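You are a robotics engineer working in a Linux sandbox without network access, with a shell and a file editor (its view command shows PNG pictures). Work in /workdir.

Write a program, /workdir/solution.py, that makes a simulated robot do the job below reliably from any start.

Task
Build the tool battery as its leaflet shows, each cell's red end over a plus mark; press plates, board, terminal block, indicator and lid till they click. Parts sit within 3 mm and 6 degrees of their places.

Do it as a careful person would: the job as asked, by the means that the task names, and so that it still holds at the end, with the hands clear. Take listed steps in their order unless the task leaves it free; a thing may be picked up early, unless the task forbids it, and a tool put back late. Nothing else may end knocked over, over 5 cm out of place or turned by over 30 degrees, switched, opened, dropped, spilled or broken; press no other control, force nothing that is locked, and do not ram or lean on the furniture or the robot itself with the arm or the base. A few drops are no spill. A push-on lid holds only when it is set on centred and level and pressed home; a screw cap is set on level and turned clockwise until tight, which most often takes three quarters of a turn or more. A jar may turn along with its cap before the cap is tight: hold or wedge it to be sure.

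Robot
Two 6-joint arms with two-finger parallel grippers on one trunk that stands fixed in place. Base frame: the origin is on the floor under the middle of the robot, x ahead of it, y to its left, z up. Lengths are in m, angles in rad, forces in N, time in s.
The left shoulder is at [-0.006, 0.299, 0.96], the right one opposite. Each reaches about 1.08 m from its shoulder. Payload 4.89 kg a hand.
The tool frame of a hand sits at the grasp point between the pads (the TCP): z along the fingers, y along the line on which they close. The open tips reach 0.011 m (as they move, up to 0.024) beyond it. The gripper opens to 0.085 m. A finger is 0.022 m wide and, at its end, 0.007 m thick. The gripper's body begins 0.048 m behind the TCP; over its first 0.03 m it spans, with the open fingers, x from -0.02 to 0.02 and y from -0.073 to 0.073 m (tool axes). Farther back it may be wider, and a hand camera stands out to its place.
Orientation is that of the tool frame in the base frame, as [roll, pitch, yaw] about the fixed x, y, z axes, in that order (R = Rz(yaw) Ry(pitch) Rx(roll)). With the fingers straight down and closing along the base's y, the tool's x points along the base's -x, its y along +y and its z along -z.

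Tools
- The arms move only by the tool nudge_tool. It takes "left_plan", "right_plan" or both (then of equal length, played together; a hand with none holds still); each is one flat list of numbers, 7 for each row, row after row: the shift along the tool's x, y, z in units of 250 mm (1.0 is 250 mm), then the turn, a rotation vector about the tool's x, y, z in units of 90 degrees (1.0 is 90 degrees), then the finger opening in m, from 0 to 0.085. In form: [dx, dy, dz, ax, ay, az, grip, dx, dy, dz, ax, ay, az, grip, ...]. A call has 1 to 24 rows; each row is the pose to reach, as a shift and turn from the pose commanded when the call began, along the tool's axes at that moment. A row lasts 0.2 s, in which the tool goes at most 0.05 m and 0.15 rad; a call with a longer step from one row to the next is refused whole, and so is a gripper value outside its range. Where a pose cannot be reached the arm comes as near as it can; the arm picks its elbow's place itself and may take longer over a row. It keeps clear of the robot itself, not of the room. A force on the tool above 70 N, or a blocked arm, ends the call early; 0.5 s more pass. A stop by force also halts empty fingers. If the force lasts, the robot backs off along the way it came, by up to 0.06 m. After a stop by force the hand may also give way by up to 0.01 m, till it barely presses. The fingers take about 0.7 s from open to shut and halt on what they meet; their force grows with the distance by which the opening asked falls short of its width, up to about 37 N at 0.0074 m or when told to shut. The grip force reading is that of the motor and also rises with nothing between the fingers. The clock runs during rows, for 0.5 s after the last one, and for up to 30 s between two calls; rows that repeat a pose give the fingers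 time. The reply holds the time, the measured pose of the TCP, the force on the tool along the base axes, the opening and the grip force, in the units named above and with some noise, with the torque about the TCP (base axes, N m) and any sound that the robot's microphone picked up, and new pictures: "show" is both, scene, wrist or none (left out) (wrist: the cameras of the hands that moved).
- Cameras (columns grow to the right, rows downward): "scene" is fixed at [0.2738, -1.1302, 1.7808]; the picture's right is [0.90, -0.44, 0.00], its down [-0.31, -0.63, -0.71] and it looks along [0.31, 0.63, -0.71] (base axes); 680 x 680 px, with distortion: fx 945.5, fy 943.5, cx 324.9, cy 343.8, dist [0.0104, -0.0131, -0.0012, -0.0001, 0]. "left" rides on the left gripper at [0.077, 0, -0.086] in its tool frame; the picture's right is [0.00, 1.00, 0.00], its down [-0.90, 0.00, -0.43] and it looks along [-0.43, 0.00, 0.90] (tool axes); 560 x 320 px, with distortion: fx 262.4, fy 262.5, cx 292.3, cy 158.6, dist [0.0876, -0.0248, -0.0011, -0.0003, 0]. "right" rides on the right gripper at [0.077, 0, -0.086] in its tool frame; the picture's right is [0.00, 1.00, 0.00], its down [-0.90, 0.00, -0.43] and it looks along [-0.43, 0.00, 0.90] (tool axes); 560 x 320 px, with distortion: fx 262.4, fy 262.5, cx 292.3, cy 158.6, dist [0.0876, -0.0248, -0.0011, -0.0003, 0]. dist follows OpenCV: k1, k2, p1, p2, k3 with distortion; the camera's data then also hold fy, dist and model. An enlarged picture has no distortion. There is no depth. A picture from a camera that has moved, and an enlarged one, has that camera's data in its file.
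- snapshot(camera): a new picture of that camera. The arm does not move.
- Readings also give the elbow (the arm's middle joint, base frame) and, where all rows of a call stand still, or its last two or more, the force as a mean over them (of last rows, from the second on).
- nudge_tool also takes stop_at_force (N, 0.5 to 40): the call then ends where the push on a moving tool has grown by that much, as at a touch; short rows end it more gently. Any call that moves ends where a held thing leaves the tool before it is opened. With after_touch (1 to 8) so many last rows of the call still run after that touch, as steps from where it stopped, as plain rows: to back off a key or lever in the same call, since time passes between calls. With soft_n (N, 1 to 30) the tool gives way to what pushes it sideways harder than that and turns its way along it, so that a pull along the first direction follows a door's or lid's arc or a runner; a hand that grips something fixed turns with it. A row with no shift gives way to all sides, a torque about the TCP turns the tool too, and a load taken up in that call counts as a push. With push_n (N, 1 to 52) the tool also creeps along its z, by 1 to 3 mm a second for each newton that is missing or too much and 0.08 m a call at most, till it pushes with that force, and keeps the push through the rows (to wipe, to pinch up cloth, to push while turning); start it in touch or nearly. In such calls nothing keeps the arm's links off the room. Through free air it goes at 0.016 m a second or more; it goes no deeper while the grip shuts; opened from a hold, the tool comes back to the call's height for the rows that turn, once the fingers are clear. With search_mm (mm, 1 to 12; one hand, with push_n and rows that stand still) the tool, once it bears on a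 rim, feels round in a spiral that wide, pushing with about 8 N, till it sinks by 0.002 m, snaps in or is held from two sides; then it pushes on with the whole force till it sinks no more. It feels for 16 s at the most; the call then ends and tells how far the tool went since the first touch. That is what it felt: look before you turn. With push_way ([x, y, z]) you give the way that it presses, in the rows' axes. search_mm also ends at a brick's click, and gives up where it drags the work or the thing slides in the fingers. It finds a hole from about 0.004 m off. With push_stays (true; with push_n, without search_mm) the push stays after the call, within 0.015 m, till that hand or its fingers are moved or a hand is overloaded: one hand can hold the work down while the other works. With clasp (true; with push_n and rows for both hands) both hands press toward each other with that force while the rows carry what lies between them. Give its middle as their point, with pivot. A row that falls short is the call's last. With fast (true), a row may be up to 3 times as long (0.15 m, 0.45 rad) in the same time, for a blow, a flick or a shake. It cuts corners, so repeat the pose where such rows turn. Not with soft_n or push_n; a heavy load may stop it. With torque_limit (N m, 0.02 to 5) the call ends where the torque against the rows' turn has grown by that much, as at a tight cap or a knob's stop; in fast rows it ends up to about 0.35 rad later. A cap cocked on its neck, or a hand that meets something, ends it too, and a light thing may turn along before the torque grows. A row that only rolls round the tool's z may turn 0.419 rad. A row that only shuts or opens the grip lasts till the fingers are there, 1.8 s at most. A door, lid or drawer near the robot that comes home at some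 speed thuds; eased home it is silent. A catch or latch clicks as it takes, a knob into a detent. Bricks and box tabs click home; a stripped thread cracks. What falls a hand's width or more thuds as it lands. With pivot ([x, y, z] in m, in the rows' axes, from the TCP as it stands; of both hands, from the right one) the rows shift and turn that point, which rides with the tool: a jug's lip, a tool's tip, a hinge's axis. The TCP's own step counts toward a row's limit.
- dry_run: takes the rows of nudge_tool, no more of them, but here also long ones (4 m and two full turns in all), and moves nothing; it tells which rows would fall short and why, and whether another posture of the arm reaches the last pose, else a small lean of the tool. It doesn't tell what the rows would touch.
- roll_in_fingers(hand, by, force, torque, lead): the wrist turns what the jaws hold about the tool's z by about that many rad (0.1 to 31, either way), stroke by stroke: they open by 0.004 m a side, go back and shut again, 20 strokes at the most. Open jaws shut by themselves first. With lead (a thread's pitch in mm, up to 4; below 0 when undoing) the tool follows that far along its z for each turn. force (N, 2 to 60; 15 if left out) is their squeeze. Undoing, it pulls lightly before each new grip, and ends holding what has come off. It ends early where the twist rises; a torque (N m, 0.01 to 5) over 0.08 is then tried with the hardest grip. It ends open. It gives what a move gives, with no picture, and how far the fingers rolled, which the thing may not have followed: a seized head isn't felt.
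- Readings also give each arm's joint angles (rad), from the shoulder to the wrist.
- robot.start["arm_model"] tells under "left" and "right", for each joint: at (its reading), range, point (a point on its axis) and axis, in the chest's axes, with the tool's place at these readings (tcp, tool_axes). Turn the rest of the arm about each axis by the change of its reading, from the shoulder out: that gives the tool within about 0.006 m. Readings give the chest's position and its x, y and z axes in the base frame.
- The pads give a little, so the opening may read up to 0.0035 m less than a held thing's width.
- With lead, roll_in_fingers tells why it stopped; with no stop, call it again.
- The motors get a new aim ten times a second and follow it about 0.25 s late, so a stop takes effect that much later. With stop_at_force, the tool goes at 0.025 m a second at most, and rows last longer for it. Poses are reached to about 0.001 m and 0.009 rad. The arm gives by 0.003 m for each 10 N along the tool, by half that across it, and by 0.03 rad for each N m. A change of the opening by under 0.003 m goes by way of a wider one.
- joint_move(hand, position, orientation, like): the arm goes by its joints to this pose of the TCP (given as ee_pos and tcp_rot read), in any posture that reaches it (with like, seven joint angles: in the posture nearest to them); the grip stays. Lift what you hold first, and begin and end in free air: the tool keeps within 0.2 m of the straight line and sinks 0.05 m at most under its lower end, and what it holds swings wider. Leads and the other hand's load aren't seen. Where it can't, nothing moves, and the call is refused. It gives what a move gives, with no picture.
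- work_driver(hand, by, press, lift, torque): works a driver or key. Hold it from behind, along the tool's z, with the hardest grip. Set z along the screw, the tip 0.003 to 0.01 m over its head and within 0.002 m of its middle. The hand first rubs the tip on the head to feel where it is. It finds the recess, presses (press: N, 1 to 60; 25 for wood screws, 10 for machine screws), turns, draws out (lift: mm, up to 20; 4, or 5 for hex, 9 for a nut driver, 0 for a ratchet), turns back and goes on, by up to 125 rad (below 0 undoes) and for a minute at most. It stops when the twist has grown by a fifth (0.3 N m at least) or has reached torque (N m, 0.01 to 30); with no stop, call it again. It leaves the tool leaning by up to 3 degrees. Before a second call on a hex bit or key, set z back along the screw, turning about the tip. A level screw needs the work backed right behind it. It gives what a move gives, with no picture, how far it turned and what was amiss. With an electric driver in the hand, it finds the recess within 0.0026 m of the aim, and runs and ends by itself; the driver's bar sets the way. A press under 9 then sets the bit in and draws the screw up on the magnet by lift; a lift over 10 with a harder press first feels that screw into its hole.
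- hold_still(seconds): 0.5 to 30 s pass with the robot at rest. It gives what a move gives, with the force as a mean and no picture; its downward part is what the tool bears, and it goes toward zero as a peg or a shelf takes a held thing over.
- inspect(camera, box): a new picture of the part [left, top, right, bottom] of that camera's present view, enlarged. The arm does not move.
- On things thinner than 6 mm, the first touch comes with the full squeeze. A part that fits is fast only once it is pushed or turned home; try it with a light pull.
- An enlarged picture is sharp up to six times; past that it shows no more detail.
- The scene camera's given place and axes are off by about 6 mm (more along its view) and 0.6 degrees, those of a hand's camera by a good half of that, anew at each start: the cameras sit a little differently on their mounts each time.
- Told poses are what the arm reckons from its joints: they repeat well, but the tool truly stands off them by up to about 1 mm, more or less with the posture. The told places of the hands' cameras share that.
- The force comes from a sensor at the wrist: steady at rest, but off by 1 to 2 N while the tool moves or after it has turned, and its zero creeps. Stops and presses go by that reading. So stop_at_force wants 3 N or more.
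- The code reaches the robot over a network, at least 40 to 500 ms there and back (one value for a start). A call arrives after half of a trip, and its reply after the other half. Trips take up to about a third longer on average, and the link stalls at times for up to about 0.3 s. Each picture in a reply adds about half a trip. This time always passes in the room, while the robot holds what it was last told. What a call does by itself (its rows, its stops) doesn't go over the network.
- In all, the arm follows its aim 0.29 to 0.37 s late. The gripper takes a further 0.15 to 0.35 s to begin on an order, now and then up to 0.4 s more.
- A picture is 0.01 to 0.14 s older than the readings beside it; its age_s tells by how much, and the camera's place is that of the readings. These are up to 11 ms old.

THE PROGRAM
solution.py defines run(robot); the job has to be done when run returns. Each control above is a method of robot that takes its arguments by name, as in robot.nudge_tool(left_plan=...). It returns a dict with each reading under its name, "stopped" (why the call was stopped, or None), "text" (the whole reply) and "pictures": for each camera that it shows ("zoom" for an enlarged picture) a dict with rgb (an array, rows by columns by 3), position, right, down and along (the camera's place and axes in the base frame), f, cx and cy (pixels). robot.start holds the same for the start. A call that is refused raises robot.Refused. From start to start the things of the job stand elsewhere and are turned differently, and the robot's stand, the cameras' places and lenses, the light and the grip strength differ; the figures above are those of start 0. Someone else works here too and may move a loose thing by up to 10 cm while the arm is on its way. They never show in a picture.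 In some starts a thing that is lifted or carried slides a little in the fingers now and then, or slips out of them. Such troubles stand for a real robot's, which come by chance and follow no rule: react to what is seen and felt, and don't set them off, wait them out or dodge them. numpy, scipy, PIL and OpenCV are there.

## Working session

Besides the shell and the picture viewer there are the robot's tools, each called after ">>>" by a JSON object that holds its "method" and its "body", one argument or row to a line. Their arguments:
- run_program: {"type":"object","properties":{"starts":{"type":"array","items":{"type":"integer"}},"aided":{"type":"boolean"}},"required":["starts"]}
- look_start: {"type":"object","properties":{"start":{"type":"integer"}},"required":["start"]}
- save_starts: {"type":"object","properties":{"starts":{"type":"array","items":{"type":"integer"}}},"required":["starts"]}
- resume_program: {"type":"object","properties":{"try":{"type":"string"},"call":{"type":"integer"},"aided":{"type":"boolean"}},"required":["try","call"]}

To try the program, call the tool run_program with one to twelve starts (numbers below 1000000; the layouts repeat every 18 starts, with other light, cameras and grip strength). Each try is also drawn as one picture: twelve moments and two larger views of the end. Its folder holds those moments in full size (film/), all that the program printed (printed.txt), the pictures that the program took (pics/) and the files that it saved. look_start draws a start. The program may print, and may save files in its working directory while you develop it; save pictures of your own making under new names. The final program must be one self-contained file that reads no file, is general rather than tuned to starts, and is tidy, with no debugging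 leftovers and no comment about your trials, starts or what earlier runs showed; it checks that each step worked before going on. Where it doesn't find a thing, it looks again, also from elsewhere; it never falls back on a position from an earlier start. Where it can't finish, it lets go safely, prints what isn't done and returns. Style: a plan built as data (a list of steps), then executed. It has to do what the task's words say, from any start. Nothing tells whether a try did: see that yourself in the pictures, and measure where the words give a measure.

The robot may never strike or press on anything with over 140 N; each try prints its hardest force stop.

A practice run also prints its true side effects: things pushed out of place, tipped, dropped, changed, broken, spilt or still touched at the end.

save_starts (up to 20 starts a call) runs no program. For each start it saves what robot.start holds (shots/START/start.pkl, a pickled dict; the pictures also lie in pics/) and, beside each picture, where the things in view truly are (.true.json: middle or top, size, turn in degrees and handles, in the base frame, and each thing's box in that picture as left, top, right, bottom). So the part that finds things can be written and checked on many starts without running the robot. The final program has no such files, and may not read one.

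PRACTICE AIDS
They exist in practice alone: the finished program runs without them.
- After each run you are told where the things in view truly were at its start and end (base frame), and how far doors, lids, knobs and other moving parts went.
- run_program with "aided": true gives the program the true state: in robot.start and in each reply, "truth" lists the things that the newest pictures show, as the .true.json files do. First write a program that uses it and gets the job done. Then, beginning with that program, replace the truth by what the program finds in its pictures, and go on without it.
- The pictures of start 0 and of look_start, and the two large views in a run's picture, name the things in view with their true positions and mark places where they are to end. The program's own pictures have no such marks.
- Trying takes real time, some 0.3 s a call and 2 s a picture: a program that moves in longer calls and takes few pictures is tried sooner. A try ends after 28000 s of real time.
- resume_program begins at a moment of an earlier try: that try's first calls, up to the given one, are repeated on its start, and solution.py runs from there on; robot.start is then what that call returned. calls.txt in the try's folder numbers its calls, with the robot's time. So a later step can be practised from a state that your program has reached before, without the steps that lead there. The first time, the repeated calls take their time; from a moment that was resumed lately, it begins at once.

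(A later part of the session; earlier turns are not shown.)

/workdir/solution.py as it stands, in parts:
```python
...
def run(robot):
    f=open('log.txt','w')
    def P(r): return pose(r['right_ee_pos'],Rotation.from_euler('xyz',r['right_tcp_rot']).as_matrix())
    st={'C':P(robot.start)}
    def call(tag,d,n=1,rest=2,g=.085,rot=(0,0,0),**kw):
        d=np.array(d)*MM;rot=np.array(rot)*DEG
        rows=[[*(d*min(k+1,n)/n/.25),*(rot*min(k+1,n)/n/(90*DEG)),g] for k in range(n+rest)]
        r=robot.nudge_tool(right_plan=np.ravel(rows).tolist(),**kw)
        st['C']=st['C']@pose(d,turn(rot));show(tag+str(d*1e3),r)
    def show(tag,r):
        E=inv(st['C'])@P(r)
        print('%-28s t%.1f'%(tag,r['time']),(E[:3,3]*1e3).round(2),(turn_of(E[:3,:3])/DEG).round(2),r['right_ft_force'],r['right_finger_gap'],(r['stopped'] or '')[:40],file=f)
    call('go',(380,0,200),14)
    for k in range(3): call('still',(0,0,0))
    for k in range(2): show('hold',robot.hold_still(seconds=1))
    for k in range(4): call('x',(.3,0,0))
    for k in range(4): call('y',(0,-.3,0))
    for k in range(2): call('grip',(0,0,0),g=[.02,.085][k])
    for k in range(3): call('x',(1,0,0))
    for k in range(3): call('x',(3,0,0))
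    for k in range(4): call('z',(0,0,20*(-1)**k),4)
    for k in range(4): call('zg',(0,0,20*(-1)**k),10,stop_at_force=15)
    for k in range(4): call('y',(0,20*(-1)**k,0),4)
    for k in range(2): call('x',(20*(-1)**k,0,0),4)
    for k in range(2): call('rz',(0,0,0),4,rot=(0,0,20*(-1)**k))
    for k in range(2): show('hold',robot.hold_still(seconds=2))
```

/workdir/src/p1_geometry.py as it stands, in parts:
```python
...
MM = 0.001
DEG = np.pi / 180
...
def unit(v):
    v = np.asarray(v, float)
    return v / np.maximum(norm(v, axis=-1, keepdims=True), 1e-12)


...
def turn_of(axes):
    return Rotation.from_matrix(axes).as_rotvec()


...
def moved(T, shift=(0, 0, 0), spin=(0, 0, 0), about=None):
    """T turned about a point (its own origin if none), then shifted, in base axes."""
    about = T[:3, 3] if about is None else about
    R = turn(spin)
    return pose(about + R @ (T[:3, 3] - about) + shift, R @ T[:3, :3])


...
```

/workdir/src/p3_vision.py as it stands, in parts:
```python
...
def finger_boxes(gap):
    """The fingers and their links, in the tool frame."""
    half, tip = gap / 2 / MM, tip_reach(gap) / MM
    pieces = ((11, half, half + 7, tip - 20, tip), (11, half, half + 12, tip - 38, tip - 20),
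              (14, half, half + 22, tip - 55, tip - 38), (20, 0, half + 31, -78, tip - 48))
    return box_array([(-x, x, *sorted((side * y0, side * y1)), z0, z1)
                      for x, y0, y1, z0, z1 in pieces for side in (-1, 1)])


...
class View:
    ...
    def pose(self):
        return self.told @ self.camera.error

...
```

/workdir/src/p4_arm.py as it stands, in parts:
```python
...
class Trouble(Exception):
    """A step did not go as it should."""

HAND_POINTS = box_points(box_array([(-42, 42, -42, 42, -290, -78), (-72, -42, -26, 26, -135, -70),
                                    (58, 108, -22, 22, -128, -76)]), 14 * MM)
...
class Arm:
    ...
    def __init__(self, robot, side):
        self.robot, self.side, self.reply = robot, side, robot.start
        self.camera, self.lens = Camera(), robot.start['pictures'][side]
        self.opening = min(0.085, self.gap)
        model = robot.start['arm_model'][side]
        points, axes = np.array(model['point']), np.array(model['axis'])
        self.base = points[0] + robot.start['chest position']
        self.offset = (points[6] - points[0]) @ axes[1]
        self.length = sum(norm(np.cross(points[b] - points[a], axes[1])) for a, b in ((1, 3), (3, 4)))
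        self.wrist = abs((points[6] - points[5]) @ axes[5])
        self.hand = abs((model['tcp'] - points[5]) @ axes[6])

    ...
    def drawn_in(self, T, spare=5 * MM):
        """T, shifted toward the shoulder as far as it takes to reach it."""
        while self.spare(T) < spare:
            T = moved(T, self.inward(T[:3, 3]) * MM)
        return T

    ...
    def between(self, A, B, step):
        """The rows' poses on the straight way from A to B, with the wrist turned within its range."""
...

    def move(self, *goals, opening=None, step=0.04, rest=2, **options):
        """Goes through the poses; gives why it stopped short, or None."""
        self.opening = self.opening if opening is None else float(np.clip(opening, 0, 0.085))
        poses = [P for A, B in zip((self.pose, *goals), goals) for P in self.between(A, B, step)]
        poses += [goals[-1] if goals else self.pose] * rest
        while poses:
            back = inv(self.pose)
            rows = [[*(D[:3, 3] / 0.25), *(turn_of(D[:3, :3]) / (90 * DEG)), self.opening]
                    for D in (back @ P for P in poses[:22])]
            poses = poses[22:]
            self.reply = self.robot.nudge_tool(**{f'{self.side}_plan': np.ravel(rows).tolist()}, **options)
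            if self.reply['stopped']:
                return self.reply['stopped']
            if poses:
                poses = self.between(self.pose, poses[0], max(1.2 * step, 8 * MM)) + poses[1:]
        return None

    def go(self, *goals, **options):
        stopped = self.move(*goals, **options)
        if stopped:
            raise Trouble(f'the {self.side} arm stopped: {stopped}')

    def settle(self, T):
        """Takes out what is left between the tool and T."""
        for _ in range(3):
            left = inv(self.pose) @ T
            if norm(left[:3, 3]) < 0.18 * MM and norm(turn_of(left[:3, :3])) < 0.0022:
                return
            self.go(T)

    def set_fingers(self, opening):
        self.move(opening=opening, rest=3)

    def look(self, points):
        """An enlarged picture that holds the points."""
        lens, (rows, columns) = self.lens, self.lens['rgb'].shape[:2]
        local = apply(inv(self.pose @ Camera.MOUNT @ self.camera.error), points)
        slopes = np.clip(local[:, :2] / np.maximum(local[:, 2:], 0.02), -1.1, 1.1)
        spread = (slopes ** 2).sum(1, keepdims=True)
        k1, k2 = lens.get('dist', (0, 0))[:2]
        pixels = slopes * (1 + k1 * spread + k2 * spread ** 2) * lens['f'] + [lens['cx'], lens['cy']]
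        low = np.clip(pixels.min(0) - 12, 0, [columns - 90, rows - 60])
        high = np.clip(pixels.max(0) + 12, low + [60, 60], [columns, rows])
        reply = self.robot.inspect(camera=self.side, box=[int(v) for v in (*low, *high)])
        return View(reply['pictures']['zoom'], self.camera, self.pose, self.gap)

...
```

```bash
cd /workdir && cat runs/007*/log.txt
```

```text
go[380.   0. 200.]           t2.1 [-213.13    0.24 -111.4 ] [0. 0. 0.] [0.5, -0.2, 0.2] 0.0851 
still[0. 0. 0.]              t3.5 [-2.1323e+02  1.4000e-01 -1.1160e+02] [ 0.11  0.11 -0.  ] [0.2, 0.1, -0.1] 0.0851 
still[0. 0. 0.]              t4.9 [-2.1323e+02  1.4000e-01 -1.1160e+02] [ 0.11  0.11 -0.  ] [0.1, -0.1, 0.1] 0.0851 
still[0. 0. 0.]              t6.2 [-2.1323e+02  1.4000e-01 -1.1160e+02] [ 0.11  0.11 -0.  ] [0.2, 0.2, -0.1] 0.0851 
hold                         t7.9 [-2.1323e+02  1.4000e-01 -1.1160e+02] [ 0.11  0.11 -0.  ] [0.1, 0.2, -0.1] 0.0851 
hold                         t9.6 [-2.1323e+02  1.4000e-01 -1.1160e+02] [ 0.11  0.11 -0.  ] [0.3, 0.2, -0.1] 0.0851 
x[0.3 0.  0. ]               t10.9 [-2.1223e+02  4.0000e-02 -1.1180e+02] [ 0.11  0.11 -0.  ] [0.1, -0.2, 0.1] 0.0851 
x[0.3 0.  0. ]               t12.3 [-2.1253e+02  4.0000e-02 -1.1180e+02] [ 0.11  0.11 -0.  ] [0.0, 0.0, 0.5] 0.0851 
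x[0.3 0.  0. ]               t13.7 [-2.1283e+02  4.0000e-02 -1.1180e+02] [ 0.11  0.11 -0.  ] [0.0, 0.0, 0.2] 0.0851 
x[0.3 0.  0. ]               t15.1 [-2.1313e+02  4.0000e-02 -1.1180e+02] [ 0.11  0.11 -0.  ] [0.0, 0.0, -0.1] 0.0851 
y[ 0.  -0.3  0. ]            t16.4 [-213.13    0.34 -111.8 ] [ 0.11  0.11 -0.  ] [0.0, -0.2, -0.2] 0.0851 
y[ 0.  -0.3  0. ]            t17.8 [-213.13    0.64 -111.8 ] [ 0.11  0.11 -0.  ] [0.1, -0.2, -0.1] 0.0851 
y[ 0.  -0.3  0. ]            t19.2 [-213.13    0.94 -111.8 ] [ 0.11  0.11 -0.  ] [0.1, -0.2, 0.0] 0.0851 
y[ 0.  -0.3  0. ]            t20.5 [-213.13    1.24 -111.8 ] [ 0.11  0.11 -0.  ] [-0.1, 0.0, -0.3] 0.0851 
grip[0. 0. 0.]               t22.9 [-213.13    1.24 -111.8 ] [ 0.11  0.11 -0.  ] [0.3, 0.0, -0.2] 0.0204 
grip[0. 0. 0.]               t25.3 [-213.13    1.24 -111.8 ] [ 0.11  0.11 -0.  ] [0.3, -0.3, -0.1] 0.0851 
x[1. 0. 0.]                  t26.7 [-214.13    1.24 -111.8 ] [ 0.11  0.11 -0.  ] [0.2, 0.0, 0.0] 0.0851 
x[1. 0. 0.]                  t28.0 [-215.13    1.24 -111.8 ] [ 0.11  0.11 -0.  ] [0.1, -0.1, 0.1] 0.0851 
x[1. 0. 0.]                  t29.4 [-216.13    1.24 -111.8 ] [ 0.11  0.11 -0.  ] [0.2, 0.0, -0.3] 0.0851 
x[3. 0. 0.]                  t30.4 [-219.13    1.24 -111.8 ] [ 0.11  0.11 -0.  ] [0.1, -0.1, -0.3] 0.0851 
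x[3. 0. 0.]                  t31.4 [-222.13    1.24 -111.8 ] [ 0.11  0.11 -0.  ] [0.2, -0.3, -0.2] 0.0851 
x[3. 0. 0.]                  t32.3 [-225.13    1.24 -111.8 ] [ 0.11  0.11 -0.  ] [0.1, -0.2, 0.0] 0.0851 
z[ 0.  0. 20.]               t33.3 [-225.13    1.24 -131.8 ] [ 0.11  0.11 -0.  ] [0.1, -0.2, -0.3] 0.0851 
z[  0.   0. -20.]            t35.3 [-224.99    1.31 -131.1 ] [ 0.11  0.11 -0.  ] [0.2, 0.1, -0.4] 0.0851 
z[ 0.  0. 20.]               t36.6 [-225.26    1.33 -140.3 ] [ 0.11  0.11 -0.  ] [0.1, -0.2, 0.0] 0.0851 
z[  0.   0. -20.]            t38.6 [-225.22    1.39 -140.3 ] [ 0.11  0.11 -0.  ] [0.0, 0.0, -0.5] 0.0851 
zg[ 0.  0. 20.]              t41.8 [-224.96    1.43 -139.9 ] [ 0.11  0.11 -0.  ] [-0.2, 0.1, 1.0] 0.0851 
zg[  0.   0. -20.]           t45.0 [-224.82    1.59 -140.21] [ 0.11  0.11 -0.  ] [0.1, -0.4, -0.5] 0.0851 
zg[ 0.  0. 20.]              t48.1 [-224.96    1.53 -140.  ] [ 0.11  0.11 -0.  ] [-0.2, 0.3, 0.6] 0.0851 
zg[  0.   0. -20.]           t51.3 [-224.82    1.6  -139.61] [ 0.11  0.11 -0.  ] [0.2, 0.0, -0.8] 0.0851 
y[ 0. 20.  0.]               t53.3 [-225.23    0.9  -139.63] [-0.    0.11 -0.  ] [0.1, -0.1, -0.3] 0.0851 
y[  0. -20.   0.]            t55.2 [-225.02    1.5  -139.7 ] [ 0.11  0.11 -0.  ] [0.0, 0.5, -0.4] 0.0851 
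y[ 0. 20.  0.]               t57.2 [-224.83    1.6  -139.54] [ 0.11  0.11 -0.  ] [0.1, -0.2, -0.1] 0.0851 
y[  0. -20.   0.]            t59.2 [-225.22    1.7  -139.6 ] [ 0.11  0.11 -0.  ] [0.1, 0.6, -0.3] 0.0851 
x[20.  0.  0.]               t60.1 [-243.52    1.5  -139.51] [ 0.11  0.11 -0.  ] [0.2, 0.0, -0.4] 0.0851 
x[-20.   0.   0.]            t62.1 [-243.62    1.38 -140.05] [-0.    0.11 -0.  ] [-0.5, 0.2, -0.8] 0.0851 
rz[0. 0. 0.]                 t64.1 [-228.36   84.59 -140.15] [ 0.06 -0.04  0.12] [0.2, -1.0, 0.8] 0.0851 
rz[0. 0. 0.]                 t66.1 [-243.62    1.38 -140.15] [0.   0.06 0.13] [-0.3, 0.1, -0.5] 0.0851 
hold                         t68.7 [-243.62    1.38 -140.15] [0.   0.06 0.13] [-0.4, 0.2, -0.4] 0.0851 
hold                         t71.4 [-243.62    1.38 -140.15] [0.   0.06 0.13] [-0.4, 0.0, -0.3] 0.0851 
```

```bash
cd /workdir && sed -i "s/call('go',(380,0,200),14)/call('go',(-420,130,200),14)/" solution.py
```

```text
(no output)
```

>>> {"method": "run_program", "body": {
  "starts": [3]
}}

```text
start 3: the program ran to its end; ended at 77 s after 40 calls; force stops 0; side effects: none; picture: runs/008_start3/film.png
truly, at the start (base frame, m): black pack shell middle [0.872, -0.301, 0.751], turned -175.0 degrees; teal cell middle [0.646, 0.096, 0.755], turned -84.0 degrees; teal cell middle [0.65, 0.061, 0.755], turned -84.0 degrees; teal cell middle [0.654, 0.025, 0.755], turned -84.0 degrees; teal cell middle [0.658, -0.011, 0.755], turned -84.0 degrees; teal cell middle [0.661, -0.047, 0.755], turned -84.0 degrees; teal cell middle [0.666, -0.405, 0.755], turned -101.0 degrees; teal cell middle [0.659, -0.441, 0.755], turned -101.0 degrees; teal cell middle [0.653, -0.476, 0.755], turned -101.0 degrees; teal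 cell middle [0.646, -0.512, 0.755], turned -101.0 degrees; teal cell middle [0.639, -0.547, 0.755], turned -101.0 degrees; ribbed cell spacer middle [0.783, -0.129, 0.748], turned -44.0 degrees; black cell cover middle [0.889, -0.498, 0.749], turned 9.0 degrees; orange release catch middle [0.703, -0.261, 0.752], turned -148.0 degrees; red contact plate middle [0.758, 0.041, 0.765], turned -74.0 degrees; blue contact plate middle [0.797, 0.052, 0.765], turned -74.0 degrees
truly, at the end (base frame, m): black pack shell middle [0.872, -0.301, 0.751], turned -175.0 degrees; teal cell middle [0.646, 0.096, 0.755], turned -84.0 degrees; teal cell middle [0.65, 0.061, 0.755], turned -84.0 degrees; teal cell middle [0.654, 0.025, 0.755], turned -84.0 degrees; teal cell middle [0.658, -0.011, 0.755], turned -84.0 degrees; teal cell middle [0.661, -0.047, 0.755], turned -84.0 degrees; teal cell middle [0.666, -0.405, 0.755], turned -101.0 degrees; teal cell middle [0.659, -0.441, 0.755], turned -101.0 degrees; teal cell middle [0.653, -0.476, 0.755], turned -101.0 degrees; teal cell middle [0.646, -0.512, 0.755], turned -101.0 degrees; teal cell middle [0.639, -0.547, 0.755], turned -101.0 degrees; ribbed cell spacer middle [0.783, -0.129, 0.748], turned -44.0 degrees; black cell cover middle [0.889, -0.498, 0.749], turned 9.0 degrees; orange release catch middle [0.703, -0.261, 0.752], turned -148.0 degrees; red contact plate middle [0.758, 0.041, 0.765], turned -74.0 degrees; blue contact plate middle [0.797, 0.052, 0.765], turned -74.0 degrees
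```

```bash
cd /workdir && cat runs/008*/log.txt
```

```text
go[-420.  130.  200.]        t3.9 [-0.28 -0.23  0.16] [-0.06  0.    0.  ] [-0.1, -0.4, 0.2] 0.0851 
still[0. 0. 0.]              t5.3 [-0.28 -0.43  0.06] [-0.06  0.    0.  ] [0.0, -0.3, 0.2] 0.0851 
still[0. 0. 0.]              t6.7 [-0.28 -0.43  0.06] [-0.06  0.    0.  ] [-0.2, -0.2, 0.2] 0.0851 
still[0. 0. 0.]              t8.0 [-0.28 -0.43  0.06] [-0.06  0.    0.  ] [0.1, -0.2, -0.1] 0.0851 
hold                         t9.7 [-0.28 -0.43  0.06] [-0.06  0.    0.  ] [-0.2, -0.2, 0.0] 0.0851 
hold                         t11.4 [-0.28 -0.43  0.06] [-0.06  0.    0.  ] [-0.2, -0.4, 0.3] 0.0851 
x[0.3 0.  0. ]               t12.8 [-0.58 -0.43  0.06] [-0.06  0.    0.  ] [-0.3, -0.3, 0.3] 0.0851 
x[0.3 0.  0. ]               t14.1 [-0.88 -0.43  0.06] [-0.06  0.    0.  ] [-0.1, -0.1, 0.2] 0.0851 
x[0.3 0.  0. ]               t15.5 [ 0.32 -0.53  0.15] [-0.06  0.    0.  ] [-0.2, 0.3, 0.0] 0.0851 
x[0.3 0.  0. ]               t16.9 [ 0.02 -0.53  0.25] [-0.06  0.    0.  ] [0.0, 0.0, -0.1] 0.0851 
y[ 0.  -0.3  0. ]            t18.2 [ 0.02 -0.23  0.25] [-0.06  0.    0.  ] [-0.1, 0.2, -0.2] 0.0851 
y[ 0.  -0.3  0. ]            t19.6 [0.02 0.07 0.25] [-0.06  0.    0.  ] [-0.2, -0.2, -0.4] 0.0851 
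y[ 0.  -0.3  0. ]            t21.0 [-0.48 -1.23  0.26] [-0.06  0.    0.  ] [-0.2, -0.4, -0.2] 0.0851 
y[ 0.  -0.3  0. ]            t22.4 [-0.48 -0.93  0.36] [-0.06  0.    0.  ] [0.1, -0.2, -0.3] 0.0851 
grip[0. 0. 0.]               t24.5 [-0.48 -0.93  0.36] [-0.06  0.    0.  ] [0.1, -0.2, -0.3] 0.0204 
grip[0. 0. 0.]               t26.7 [-0.48 -0.93  0.36] [-0.06  0.    0.  ] [0.1, -0.4, 0.0] 0.0851 
x[1. 0. 0.]                  t28.1 [-0.28 -0.23  0.05] [-0.06  0.    0.  ] [0.3, 0.0, -0.1] 0.0851 
x[1. 0. 0.]                  t29.4 [-0.38 -0.53  0.05] [-0.06  0.    0.  ] [0.0, 0.0, -0.4] 0.0851 
x[1. 0. 0.]                  t30.8 [ 0.12 -0.83  0.04] [-0.06  0.    0.  ] [0.4, -0.2, -0.3] 0.0851 
x[3. 0. 0.]                  t32.2 [ 0.02 -0.83  0.44] [-0.06  0.    0.  ] [0.7, -0.5, -0.2] 0.0851 
x[3. 0. 0.]                  t33.5 [-0.68 -0.42  0.33] [-0.06  0.    0.  ] [0.7, 0.0, -0.1] 0.0851 
x[3. 0. 0.]                  t34.9 [-0.78 -0.42  0.32] [-0.06  0.    0.  ] [0.5, -0.3, -0.1] 0.0851 
z[ 0.  0. 20.]               t36.9 [-0.62 -0.49  0.12] [-0.06  0.    0.  ] [0.1, -0.1, -0.1] 0.0851 
z[  0.   0. -20.]            t38.9 [-0.38 -0.52  0.12] [-0.06  0.    0.  ] [0.3, 0.1, -0.4] 0.0851 
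z[ 0.  0. 20.]               t40.8 [-0.22 -0.49 -0.38] [-0.06  0.    0.  ] [0.1, 0.1, 0.2] 0.0851 
z[  0.   0. -20.]            t42.8 [-0.38 -0.52 -0.08] [-0.06  0.    0.  ] [0.3, -0.1, -0.4] 0.0851 
zg[ 0.  0. 20.]              t46.0 [-0.12 -0.59 -0.08] [-0.06  0.    0.  ] [-0.3, 0.0, 0.6] 0.0851 
zg[  0.   0. -20.]           t49.1 [-0.08 -0.72 -0.08] [-0.06  0.    0.  ] [0.1, -0.3, -0.9] 0.0851 
zg[ 0.  0. 20.]              t52.3 [-0.02 -0.79 -0.38] [-0.06  0.    0.  ] [0.5, 0.0, 0.5] 0.0851 
zg[  0.   0. -20.]           t55.5 [ 0.12 -0.62 -0.18] [-0.06  0.    0.  ] [-0.3, 0.3, -0.4] 0.0851 
y[ 0. 20.  0.]               t57.5 [-0.09 -0.32 -0.11] [-0.06  0.    0.  ] [-0.5, 0.0, 0.1] 0.0851 
y[  0. -20.   0.]            t59.4 [-0.18 -0.92  0.32] [-0.06  0.    0.  ] [-0.1, 0.4, -0.1] 0.0851 
y[ 0. 20.  0.]               t61.4 [-0.59 -0.32  0.29] [-0.06  0.    0.  ] [-0.2, -0.1, -0.3] 0.0851 
y[  0. -20.   0.]            t63.4 [-0.48 -1.12 -0.48] [-0.06  0.    0.  ] [-0.7, 0.5, -0.4] 0.0851 
x[20.  0.  0.]               t65.3 [-0.38 -0.31 -0.24] [-0.06  0.    0.  ] [0.0, 0.2, -0.4] 0.0851 
x[-20.   0.   0.]            t67.3 [-0.18 -0.52 -0.08] [-0.06  0.    0.  ] [-0.5, 0.7, -0.1] 0.0851 
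rz[0. 0. 0.]                 t69.3 [-0.38 -0.52 -0.18] [-0.    0.02 -0.05] [-0.6, -0.8, 0.9] 0.0851 
rz[0. 0. 0.]                 t71.2 [-0.18 -0.62 -0.28] [-0.06 -0.06  0.06] [-0.4, 0.1, -0.1] 0.0851 
hold                         t73.9 [-0.18 -0.62 -0.18] [-0.06 -0.06  0.13] [-0.5, 0.1, -0.3] 0.0851 
hold                         t76.6 [-0.08 -0.62 -0.18] [-0.06 -0.06  0.13] [-0.5, 0.3, -0.2] 0.0851 
```

```bash
cd /workdir && python3 - <<'EOF'
s=open('solution.py').read()
s=s[:s.index("    for k in range(3): call('still'")]+'''
    call('rz',(0,0,0),12,rot=(0,0,90))
    for k in range(5): call('still',(0,0,0))
    for k in range(2): call('z',(0,0,20*(-1)**k),4)
    for k in range(2): call('zg',(0,0,20*(-1)**k),10,stop_at_force=4)
    call('rz-',(0,0,0),20,rot=(0,0,-160))
    for k in range(4): call('zg',(0,0,20*(-1)**k),10,stop_at_force=4)
    for k in range(2): show('hold',robot.hold_still(seconds=2))
    call('rz',(0,0,0),20,rot=(0,0,160))
    for k in range(4): call('z',(0,0,20*(-1)**k),4)
    for k in range(2): show('hold',robot.hold_still(seconds=2))
    call('rz-',(0,0,0),12,rot=(0,0,-90))
    for k in range(4): show('hold',robot.hold_still(seconds=1))
    call('ry',(0,0,0),6,rot=(0,-30,0))
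    for k in range(2): show('hold',robot.hold_still(seconds=1))
    for k in range(2): call('zg',(0,0,20*(-1)**k),10,stop_at_force=4)
'''
open('solution.py','w').write(s)
EOF
```

```text
(no output)
```

>>> {"method": "run_program", "body": {
  "starts": [3]
}}

```text
start 3: the program ran to its end; ended at 89 s after 35 calls; force stops 0; side effects: none; picture: runs/009_start3/film.png
truly, at the start (base frame, m): black pack shell middle [0.872, -0.301, 0.751], turned -175.0 degrees; teal cell middle [0.646, 0.096, 0.755], turned -84.0 degrees; teal cell middle [0.65, 0.061, 0.755], turned -84.0 degrees; teal cell middle [0.654, 0.025, 0.755], turned -84.0 degrees; teal cell middle [0.658, -0.011, 0.755], turned -84.0 degrees; teal cell middle [0.661, -0.047, 0.755], turned -84.0 degrees; teal cell middle [0.666, -0.405, 0.755], turned -101.0 degrees; teal cell middle [0.659, -0.441, 0.755], turned -101.0 degrees; teal cell middle [0.653, -0.476, 0.755], turned -101.0 degrees; teal cell middle [0.646, -0.512, 0.755], turned -101.0 degrees; teal cell middle [0.639, -0.547, 0.755], turned -101.0 degrees; ribbed cell spacer middle [0.783, -0.129, 0.748], turned -44.0 degrees; black cell cover middle [0.889, -0.498, 0.749], turned 9.0 degrees; orange release catch middle [0.703, -0.261, 0.752], turned -148.0 degrees; red contact plate middle [0.758, 0.041, 0.765], turned -74.0 degrees; blue contact plate middle [0.797, 0.052, 0.765], turned -74.0 degrees
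truly, at the end (base frame, m): black pack shell middle [0.872, -0.301, 0.751], turned -175.0 degrees; teal cell middle [0.646, 0.096, 0.755], turned -84.0 degrees; teal cell middle [0.65, 0.061, 0.755], turned -84.0 degrees; teal cell middle [0.654, 0.025, 0.755], turned -84.0 degrees; teal cell middle [0.658, -0.011, 0.755], turned -84.0 degrees; teal cell middle [0.661, -0.047, 0.755], turned -84.0 degrees; teal cell middle [0.666, -0.405, 0.755], turned -101.0 degrees; teal cell middle [0.659, -0.441, 0.755], turned -101.0 degrees; teal cell middle [0.653, -0.476, 0.755], turned -101.0 degrees; teal cell middle [0.646, -0.512, 0.755], turned -101.0 degrees; teal cell middle [0.639, -0.547, 0.755], turned -101.0 degrees; ribbed cell spacer middle [0.783, -0.129, 0.748], turned -44.0 degrees; black cell cover middle [0.889, -0.498, 0.749], turned 9.0 degrees; orange release catch middle [0.703, -0.261, 0.752], turned -148.0 degrees; red contact plate middle [0.758, 0.041, 0.765], turned -74.0 degrees; blue contact plate middle [0.797, 0.052, 0.765], turned -74.0 degrees
```

```bash
cd /workdir && cat runs/009*/log.txt
```

```text
go[-420.  130.  200.]        t3.9 [-0.08 -0.43 -0.04] [-0.06  0.    0.  ] [-0.2, -0.5, 0.3] 0.0851 
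rz[0. 0. 0.]                 t7.5 [-0.53 -0.02  0.05] [ 0.08 -0.02 -0.09] [0.9, -4.4, 4.2] 0.0851 
still[0. 0. 0.]              t8.8 [-0.53 -0.02 -0.05] [ 0.08 -0.02 -0.09] [1.0, -4.4, 4.2] 0.0851 
still[0. 0. 0.]              t10.2 [-0.53 -0.02 -0.05] [ 0.08 -0.02 -0.09] [1.1, -4.2, 4.4] 0.0851 
still[0. 0. 0.]              t11.6 [-0.53 -0.02 -0.05] [ 0.08 -0.02 -0.09] [0.8, -4.3, 4.3] 0.0851 
still[0. 0. 0.]              t13.0 [-0.53 -0.02 -0.05] [ 0.08 -0.02 -0.09] [0.9, -4.2, 4.4] 0.0851 
still[0. 0. 0.]              t14.3 [-0.53 -0.02 -0.05] [ 0.08 -0.02 -0.09] [1.1, -4.2, 4.4] 0.0851 
z[ 0.  0. 20.]               t16.3 [-0.6  -0.08 -0.35] [ 0.08 -0.02 -0.09] [1.1, -3.9, 4.4] 0.0851 
z[  0.   0. -20.]            t18.3 [-0.73 -0.02 -0.34] [ 0.08 -0.02 -0.09] [0.9, -4.0, 3.9] 0.0851 
zg[ 0.  0. 20.]              t21.4 [-0.7   0.12 -0.04] [ 0.08 -0.02 -0.09] [0.2, 0.2, 0.5] 0.0851 
zg[  0.   0. -20.]           t24.6 [-0.73 -0.22  0.05] [ 0.08 -0.02 -0.09] [0.0, 0.0, -0.6] 0.0851 
rz-[0. 0. 0.]                t29.8 [0.83 0.15 0.05] [-0.1  -0.14  0.04] [-1.9, 7.2, -8.5] 0.0851 
zg[ 0.  0. 20.]              t33.0 [ 0.78 -0.2  -0.24] [-0.1  -0.14  0.16] [0.4, -0.1, 0.4] 0.0851 
zg[  0.   0. -20.]           t36.1 [ 0.95 -0.11  0.25] [-0.1  -0.14  0.16] [-0.5, 0.1, -0.5] 0.0851 
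zg[ 0.  0. 20.]              t39.3 [ 0.74 -0.29 -0.14] [-0.1  -0.14  0.16] [-0.4, 0.4, 0.6] 0.0851 
zg[  0.   0. -20.]           t42.5 [-0.07 -0.27 -0.15] [-0.1  -0.14  0.16] [0.6, -0.2, -0.6] 0.0851 
hold                         t45.1 [ 0.03 -0.31 -0.14] [-0.1  -0.14  0.16] [0.5, -0.2, -0.7] 0.0851 
hold                         t47.8 [-0.07 -0.27 -0.15] [-0.1  -0.14  0.16] [0.1, -0.2, -0.4] 0.0851 
rz[0. 0. 0.]                 t53.0 [-0.23  0.28 -0.34] [ 0.08 -0.14  0.14] [2.1, -7.5, 7.2] 0.0851 
z[ 0.  0. 20.]               t55.0 [-0.4   0.12 -0.34] [ 0.08 -0.02  0.14] [2.0, -7.5, 8.0] 0.0851 
z[  0.   0. -20.]            t56.9 [-0.43  0.08 -0.04] [ 0.08 -0.14  0.14] [1.8, -7.5, 7.0] 0.0851 
z[ 0.  0. 20.]               t58.9 [-0.5   0.02 -0.04] [ 0.08 -0.14  0.14] [1.9, -7.3, 7.8] 0.0851 
z[  0.   0. -20.]            t60.9 [-0.43 -0.02 -0.05] [ 0.08 -0.14  0.14] [1.8, -7.7, 7.1] 0.0851 
hold                         t63.5 [-0.43 -0.12  0.05] [ 0.08 -0.14  0.14] [1.7, -7.7, 7.3] 0.0851 
hold                         t66.2 [-0.43 -0.12  0.05] [ 0.08 -0.14  0.14] [1.6, -7.7, 7.4] 0.0851 
rz-[0. 0. 0.]                t69.8 [ 0.22 -0.43  0.05] [-0.06 -0.11  0.01] [1.1, -3.5, 3.2] 0.0851 
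hold                         t71.5 [ 0.22 -0.43  0.15] [-0.06 -0.11  0.01] [1.0, -3.4, 3.2] 0.0851 
hold                         t73.1 [ 0.22 -0.43  0.15] [-0.06 -0.11  0.01] [1.2, -3.3, 2.9] 0.0851 
hold                         t74.8 [ 0.22 -0.43  0.15] [-0.06 -0.11  0.01] [0.9, -3.1, 2.9] 0.0851 
hold                         t76.5 [ 0.22 -0.43  0.15] [-0.06 -0.11  0.01] [0.9, -3.3, 2.8] 0.0851 
ry[0. 0. 0.]                 t78.8 [-0.24 -0.93 -0.26] [ 0.05 -0.14  0.1 ] [2.1, -4.2, 2.5] 0.0851 
hold                         t80.5 [-0.24 -0.93 -0.26] [ 0.05 -0.14  0.1 ] [2.4, -4.1, 2.3] 0.0851 
hold                         t82.2 [-0.24 -0.93 -0.26] [ 0.05 -0.14  0.1 ] [2.2, -4.1, 2.2] 0.0851 
zg[ 0.  0. 20.]              t85.3 [-0.47 -0.61  0.23] [ 0.05 -0.14  0.1 ] [0.1, -0.1, 0.1] 0.0851 
zg[  0.   0. -20.]           t88.5 [-0.16 -0.73  0.27] [ 0.05 -0.14  0.1 ] [-0.1, -0.1, -0.4] 0.0851 
```

```bash
cd /workdir
python3 - <<'EOF'
s=open('src/p4_arm.py').read()
a=s.index("    def move(self");b=s.index("    def look(self")
s=s[:a]+'''    def move(self, *goals, opening=None, step=0.04, rest=2, **options):
        """Goes through the poses; tells whether a touch ended the move."""
        self.opening = self.opening if opening is None else float(np.clip(opening, 0, 0.085))
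        poses = [P for A, B in zip((self.aim, *goals), goals) for P in self.between(A, B, step)]
        poses += [goals[-1] if goals else self.aim] * rest
        for first in range(0, len(poses), 24):
            start, batch = self.aim, poses[first:first + 24]
            rows = [[*(D[:3, 3] / 0.25), *(turn_of(D[:3, :3]) / (90 * DEG)), self.opening]
                    for D in (inv(start) @ P for P in batch)]
            self.reply = self.robot.nudge_tool(**{f'{self.side}_plan': np.ravel(rows).tolist()}, **options)
            self.clicks += any(sound in self.reply['text'] for sound in ('snap', 'click'))
            self.aim, stopped = batch[-1], self.reply['stopped']
            short = self.pose[:3, 3] - self.aim[:3, 3]
            if stopped and 'as much as was asked' in stopped:
                way = unit(self.aim[:3, 3] - start[:3, 3])
                self.aim = moved(self.aim, way * (short @ way))
                return True
            if stopped or norm(short) > 5 * MM + GIVE * options.get('stop_at_force', 0):
                self.aim = self.pose
                raise Trouble(stopped or f'the {self.side} arm fell short')
        if goals and not (options and norm(self.force) > 1.5):
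            self.aim = moved(self.aim, 0.6 * short, 0.6 * turn_of(self.pose[:3, :3] @ self.aim[:3, :3].T))
        return False

    def feel(self, T, force=5, step=2 * MM):
        return self.move(T, step=step, rest=1, stop_at_force=force)

    def rise(self, height, step=0.02):
        self.move(self.drawn_in(moved(self.aim, Z * height), MM), step=step, rest=1)

    def set_fingers(self, opening):
        self.move(opening=opening, rest=3)

'''+s[b:]
s=s.replace("        self.opening = min(0.085, self.gap)\n","        self.aim, self.opening, self.clicks = self.pose, self.gap, 0\n")
s=s.replace("HAND_POINTS =","GIVE = 0.6 * MM    # how far the arm yields for each newton\nHAND_POINTS =")
open('src/p4_arm.py','w').write(s)
s=open('src/p3_vision.py').read()
s=s.replace("(14, half, half + 22, tip - 55, tip - 38), (20, 0, half + 31, -78, tip - 48))","(14, half, half + 22, tip - 55, tip - 38), (20, min(half, 5 + half / 3), half + 31, -78, tip - 48),\n              (20, 0, 38, -78, -56))")
open('src/p3_vision.py','w').write(s)
EOF
cat dev/t4.py; ls runs; python3 - <<'EOF'
import json
t=json.load(open('/workdir/shots/0/pics/000_scene.true.json'))
print(type(t), str(t)[:600])
EOF
```

```text
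from lib import *
ims=[]
for s in map(int,sys.argv[1:]):
    cam,S,C,tr=load5(s);cam.error=pickle.load(open(f'err{s}.pkl','rb'));t=time.time()
    screens=[];items=[];line=f'{s} '
    for sh,z in [(LEAFLET,0),(SHELL,0),(LID,0),(COVER,0),(RED_PLATE,5),(BLUE_PLATE,5),(SPACER,0),(BOARD,0),(CELL,15),(CATCH,0),(TERMINAL,0),(INDICATOR,0)]:
        rest=at(0,0,740+z)@(LEAFLET_REST if sh is LEAFLET else np.eye(4))
        sp=likely_spots(sh.key,min(np.sort(sh.size)[1]/2.2,sh.radius/3),apply(rest,sh.middle)[2],S,screens)
        n=10 if sh is CELL else 1
        F=sorted([(*find_at(sh,rest,p,S,screens),i) for i,p in enumerate(sp[:n+5])],key=lambda i:-i[0])
        K=[]
        for f in F:
            if all(norm(f[1][:3,3]-k[1][:3,3])>.012 for k in K):K.append(f)
        line+=f"{sh.name[:5]} {K[n-1][0]:.2f}/{K[n][0] if len(K)>n else 0:.2f}#{max(k[2] for k in K[:n])} "
        line+=f"[{np.ravel(agreement(sh,K[0][1],S,screens=screens)).round(2)}] " if sh in(TERMINAL,INDICATOR) else ""
        for k in K[:n]: items.append((sh,k[1]));screens.append((k[1],LEAFLET_BULK if sh is LEAFLET else sh.solids))
    print(line,round(time.time()-t),xyyaw(items[4][1]),xyyaw(items[5][1]),flush=True)
    pickle.dump([(a.name,b) for a,b in items],open(f'items{s}.pkl','wb'))
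002_start0
003_start0
004_start10
004_start3
005_start18
005_start20
005_start23
005_start25
005_start27
005_start30
005_start31
005_start33
005_start34
006_start3
007_start3
008_start3
009_start3
<class 'dict'> {'time_s': 0.0, 'things': [{'name': 'black pack shell', 'centre': [0.785, -0.179, 0.751], 'size': [0.122, 0.084, 0.022], 'yaw': -92.0, 'tilt': 0, 'foot_top_z': [0.74, 0.762], 'box': [315, 278, 395, 351]}, {'name': 'teal cell', 'centre': [0.669, 0.066, 0.755], 'size': [0.018, 0.018, 0.065], 'yaw': -97.0, 'tilt': 90, 'foot_top_z': [0.746, 0.764], 'box': [207, 234, 247, 253]}, {'name': 'teal cell', 'centre': [0.664, 0.03, 0.755], 'size': [0.018, 0.018, 0.065], 'yaw': -97.0, 'tilt': 90, 'foot_top_z': [0.746, 0.764], 'box': [213, 248, 253, 266]}, {'name': 'teal cell', 'centre': [0.66, -0.006, 0.755
```

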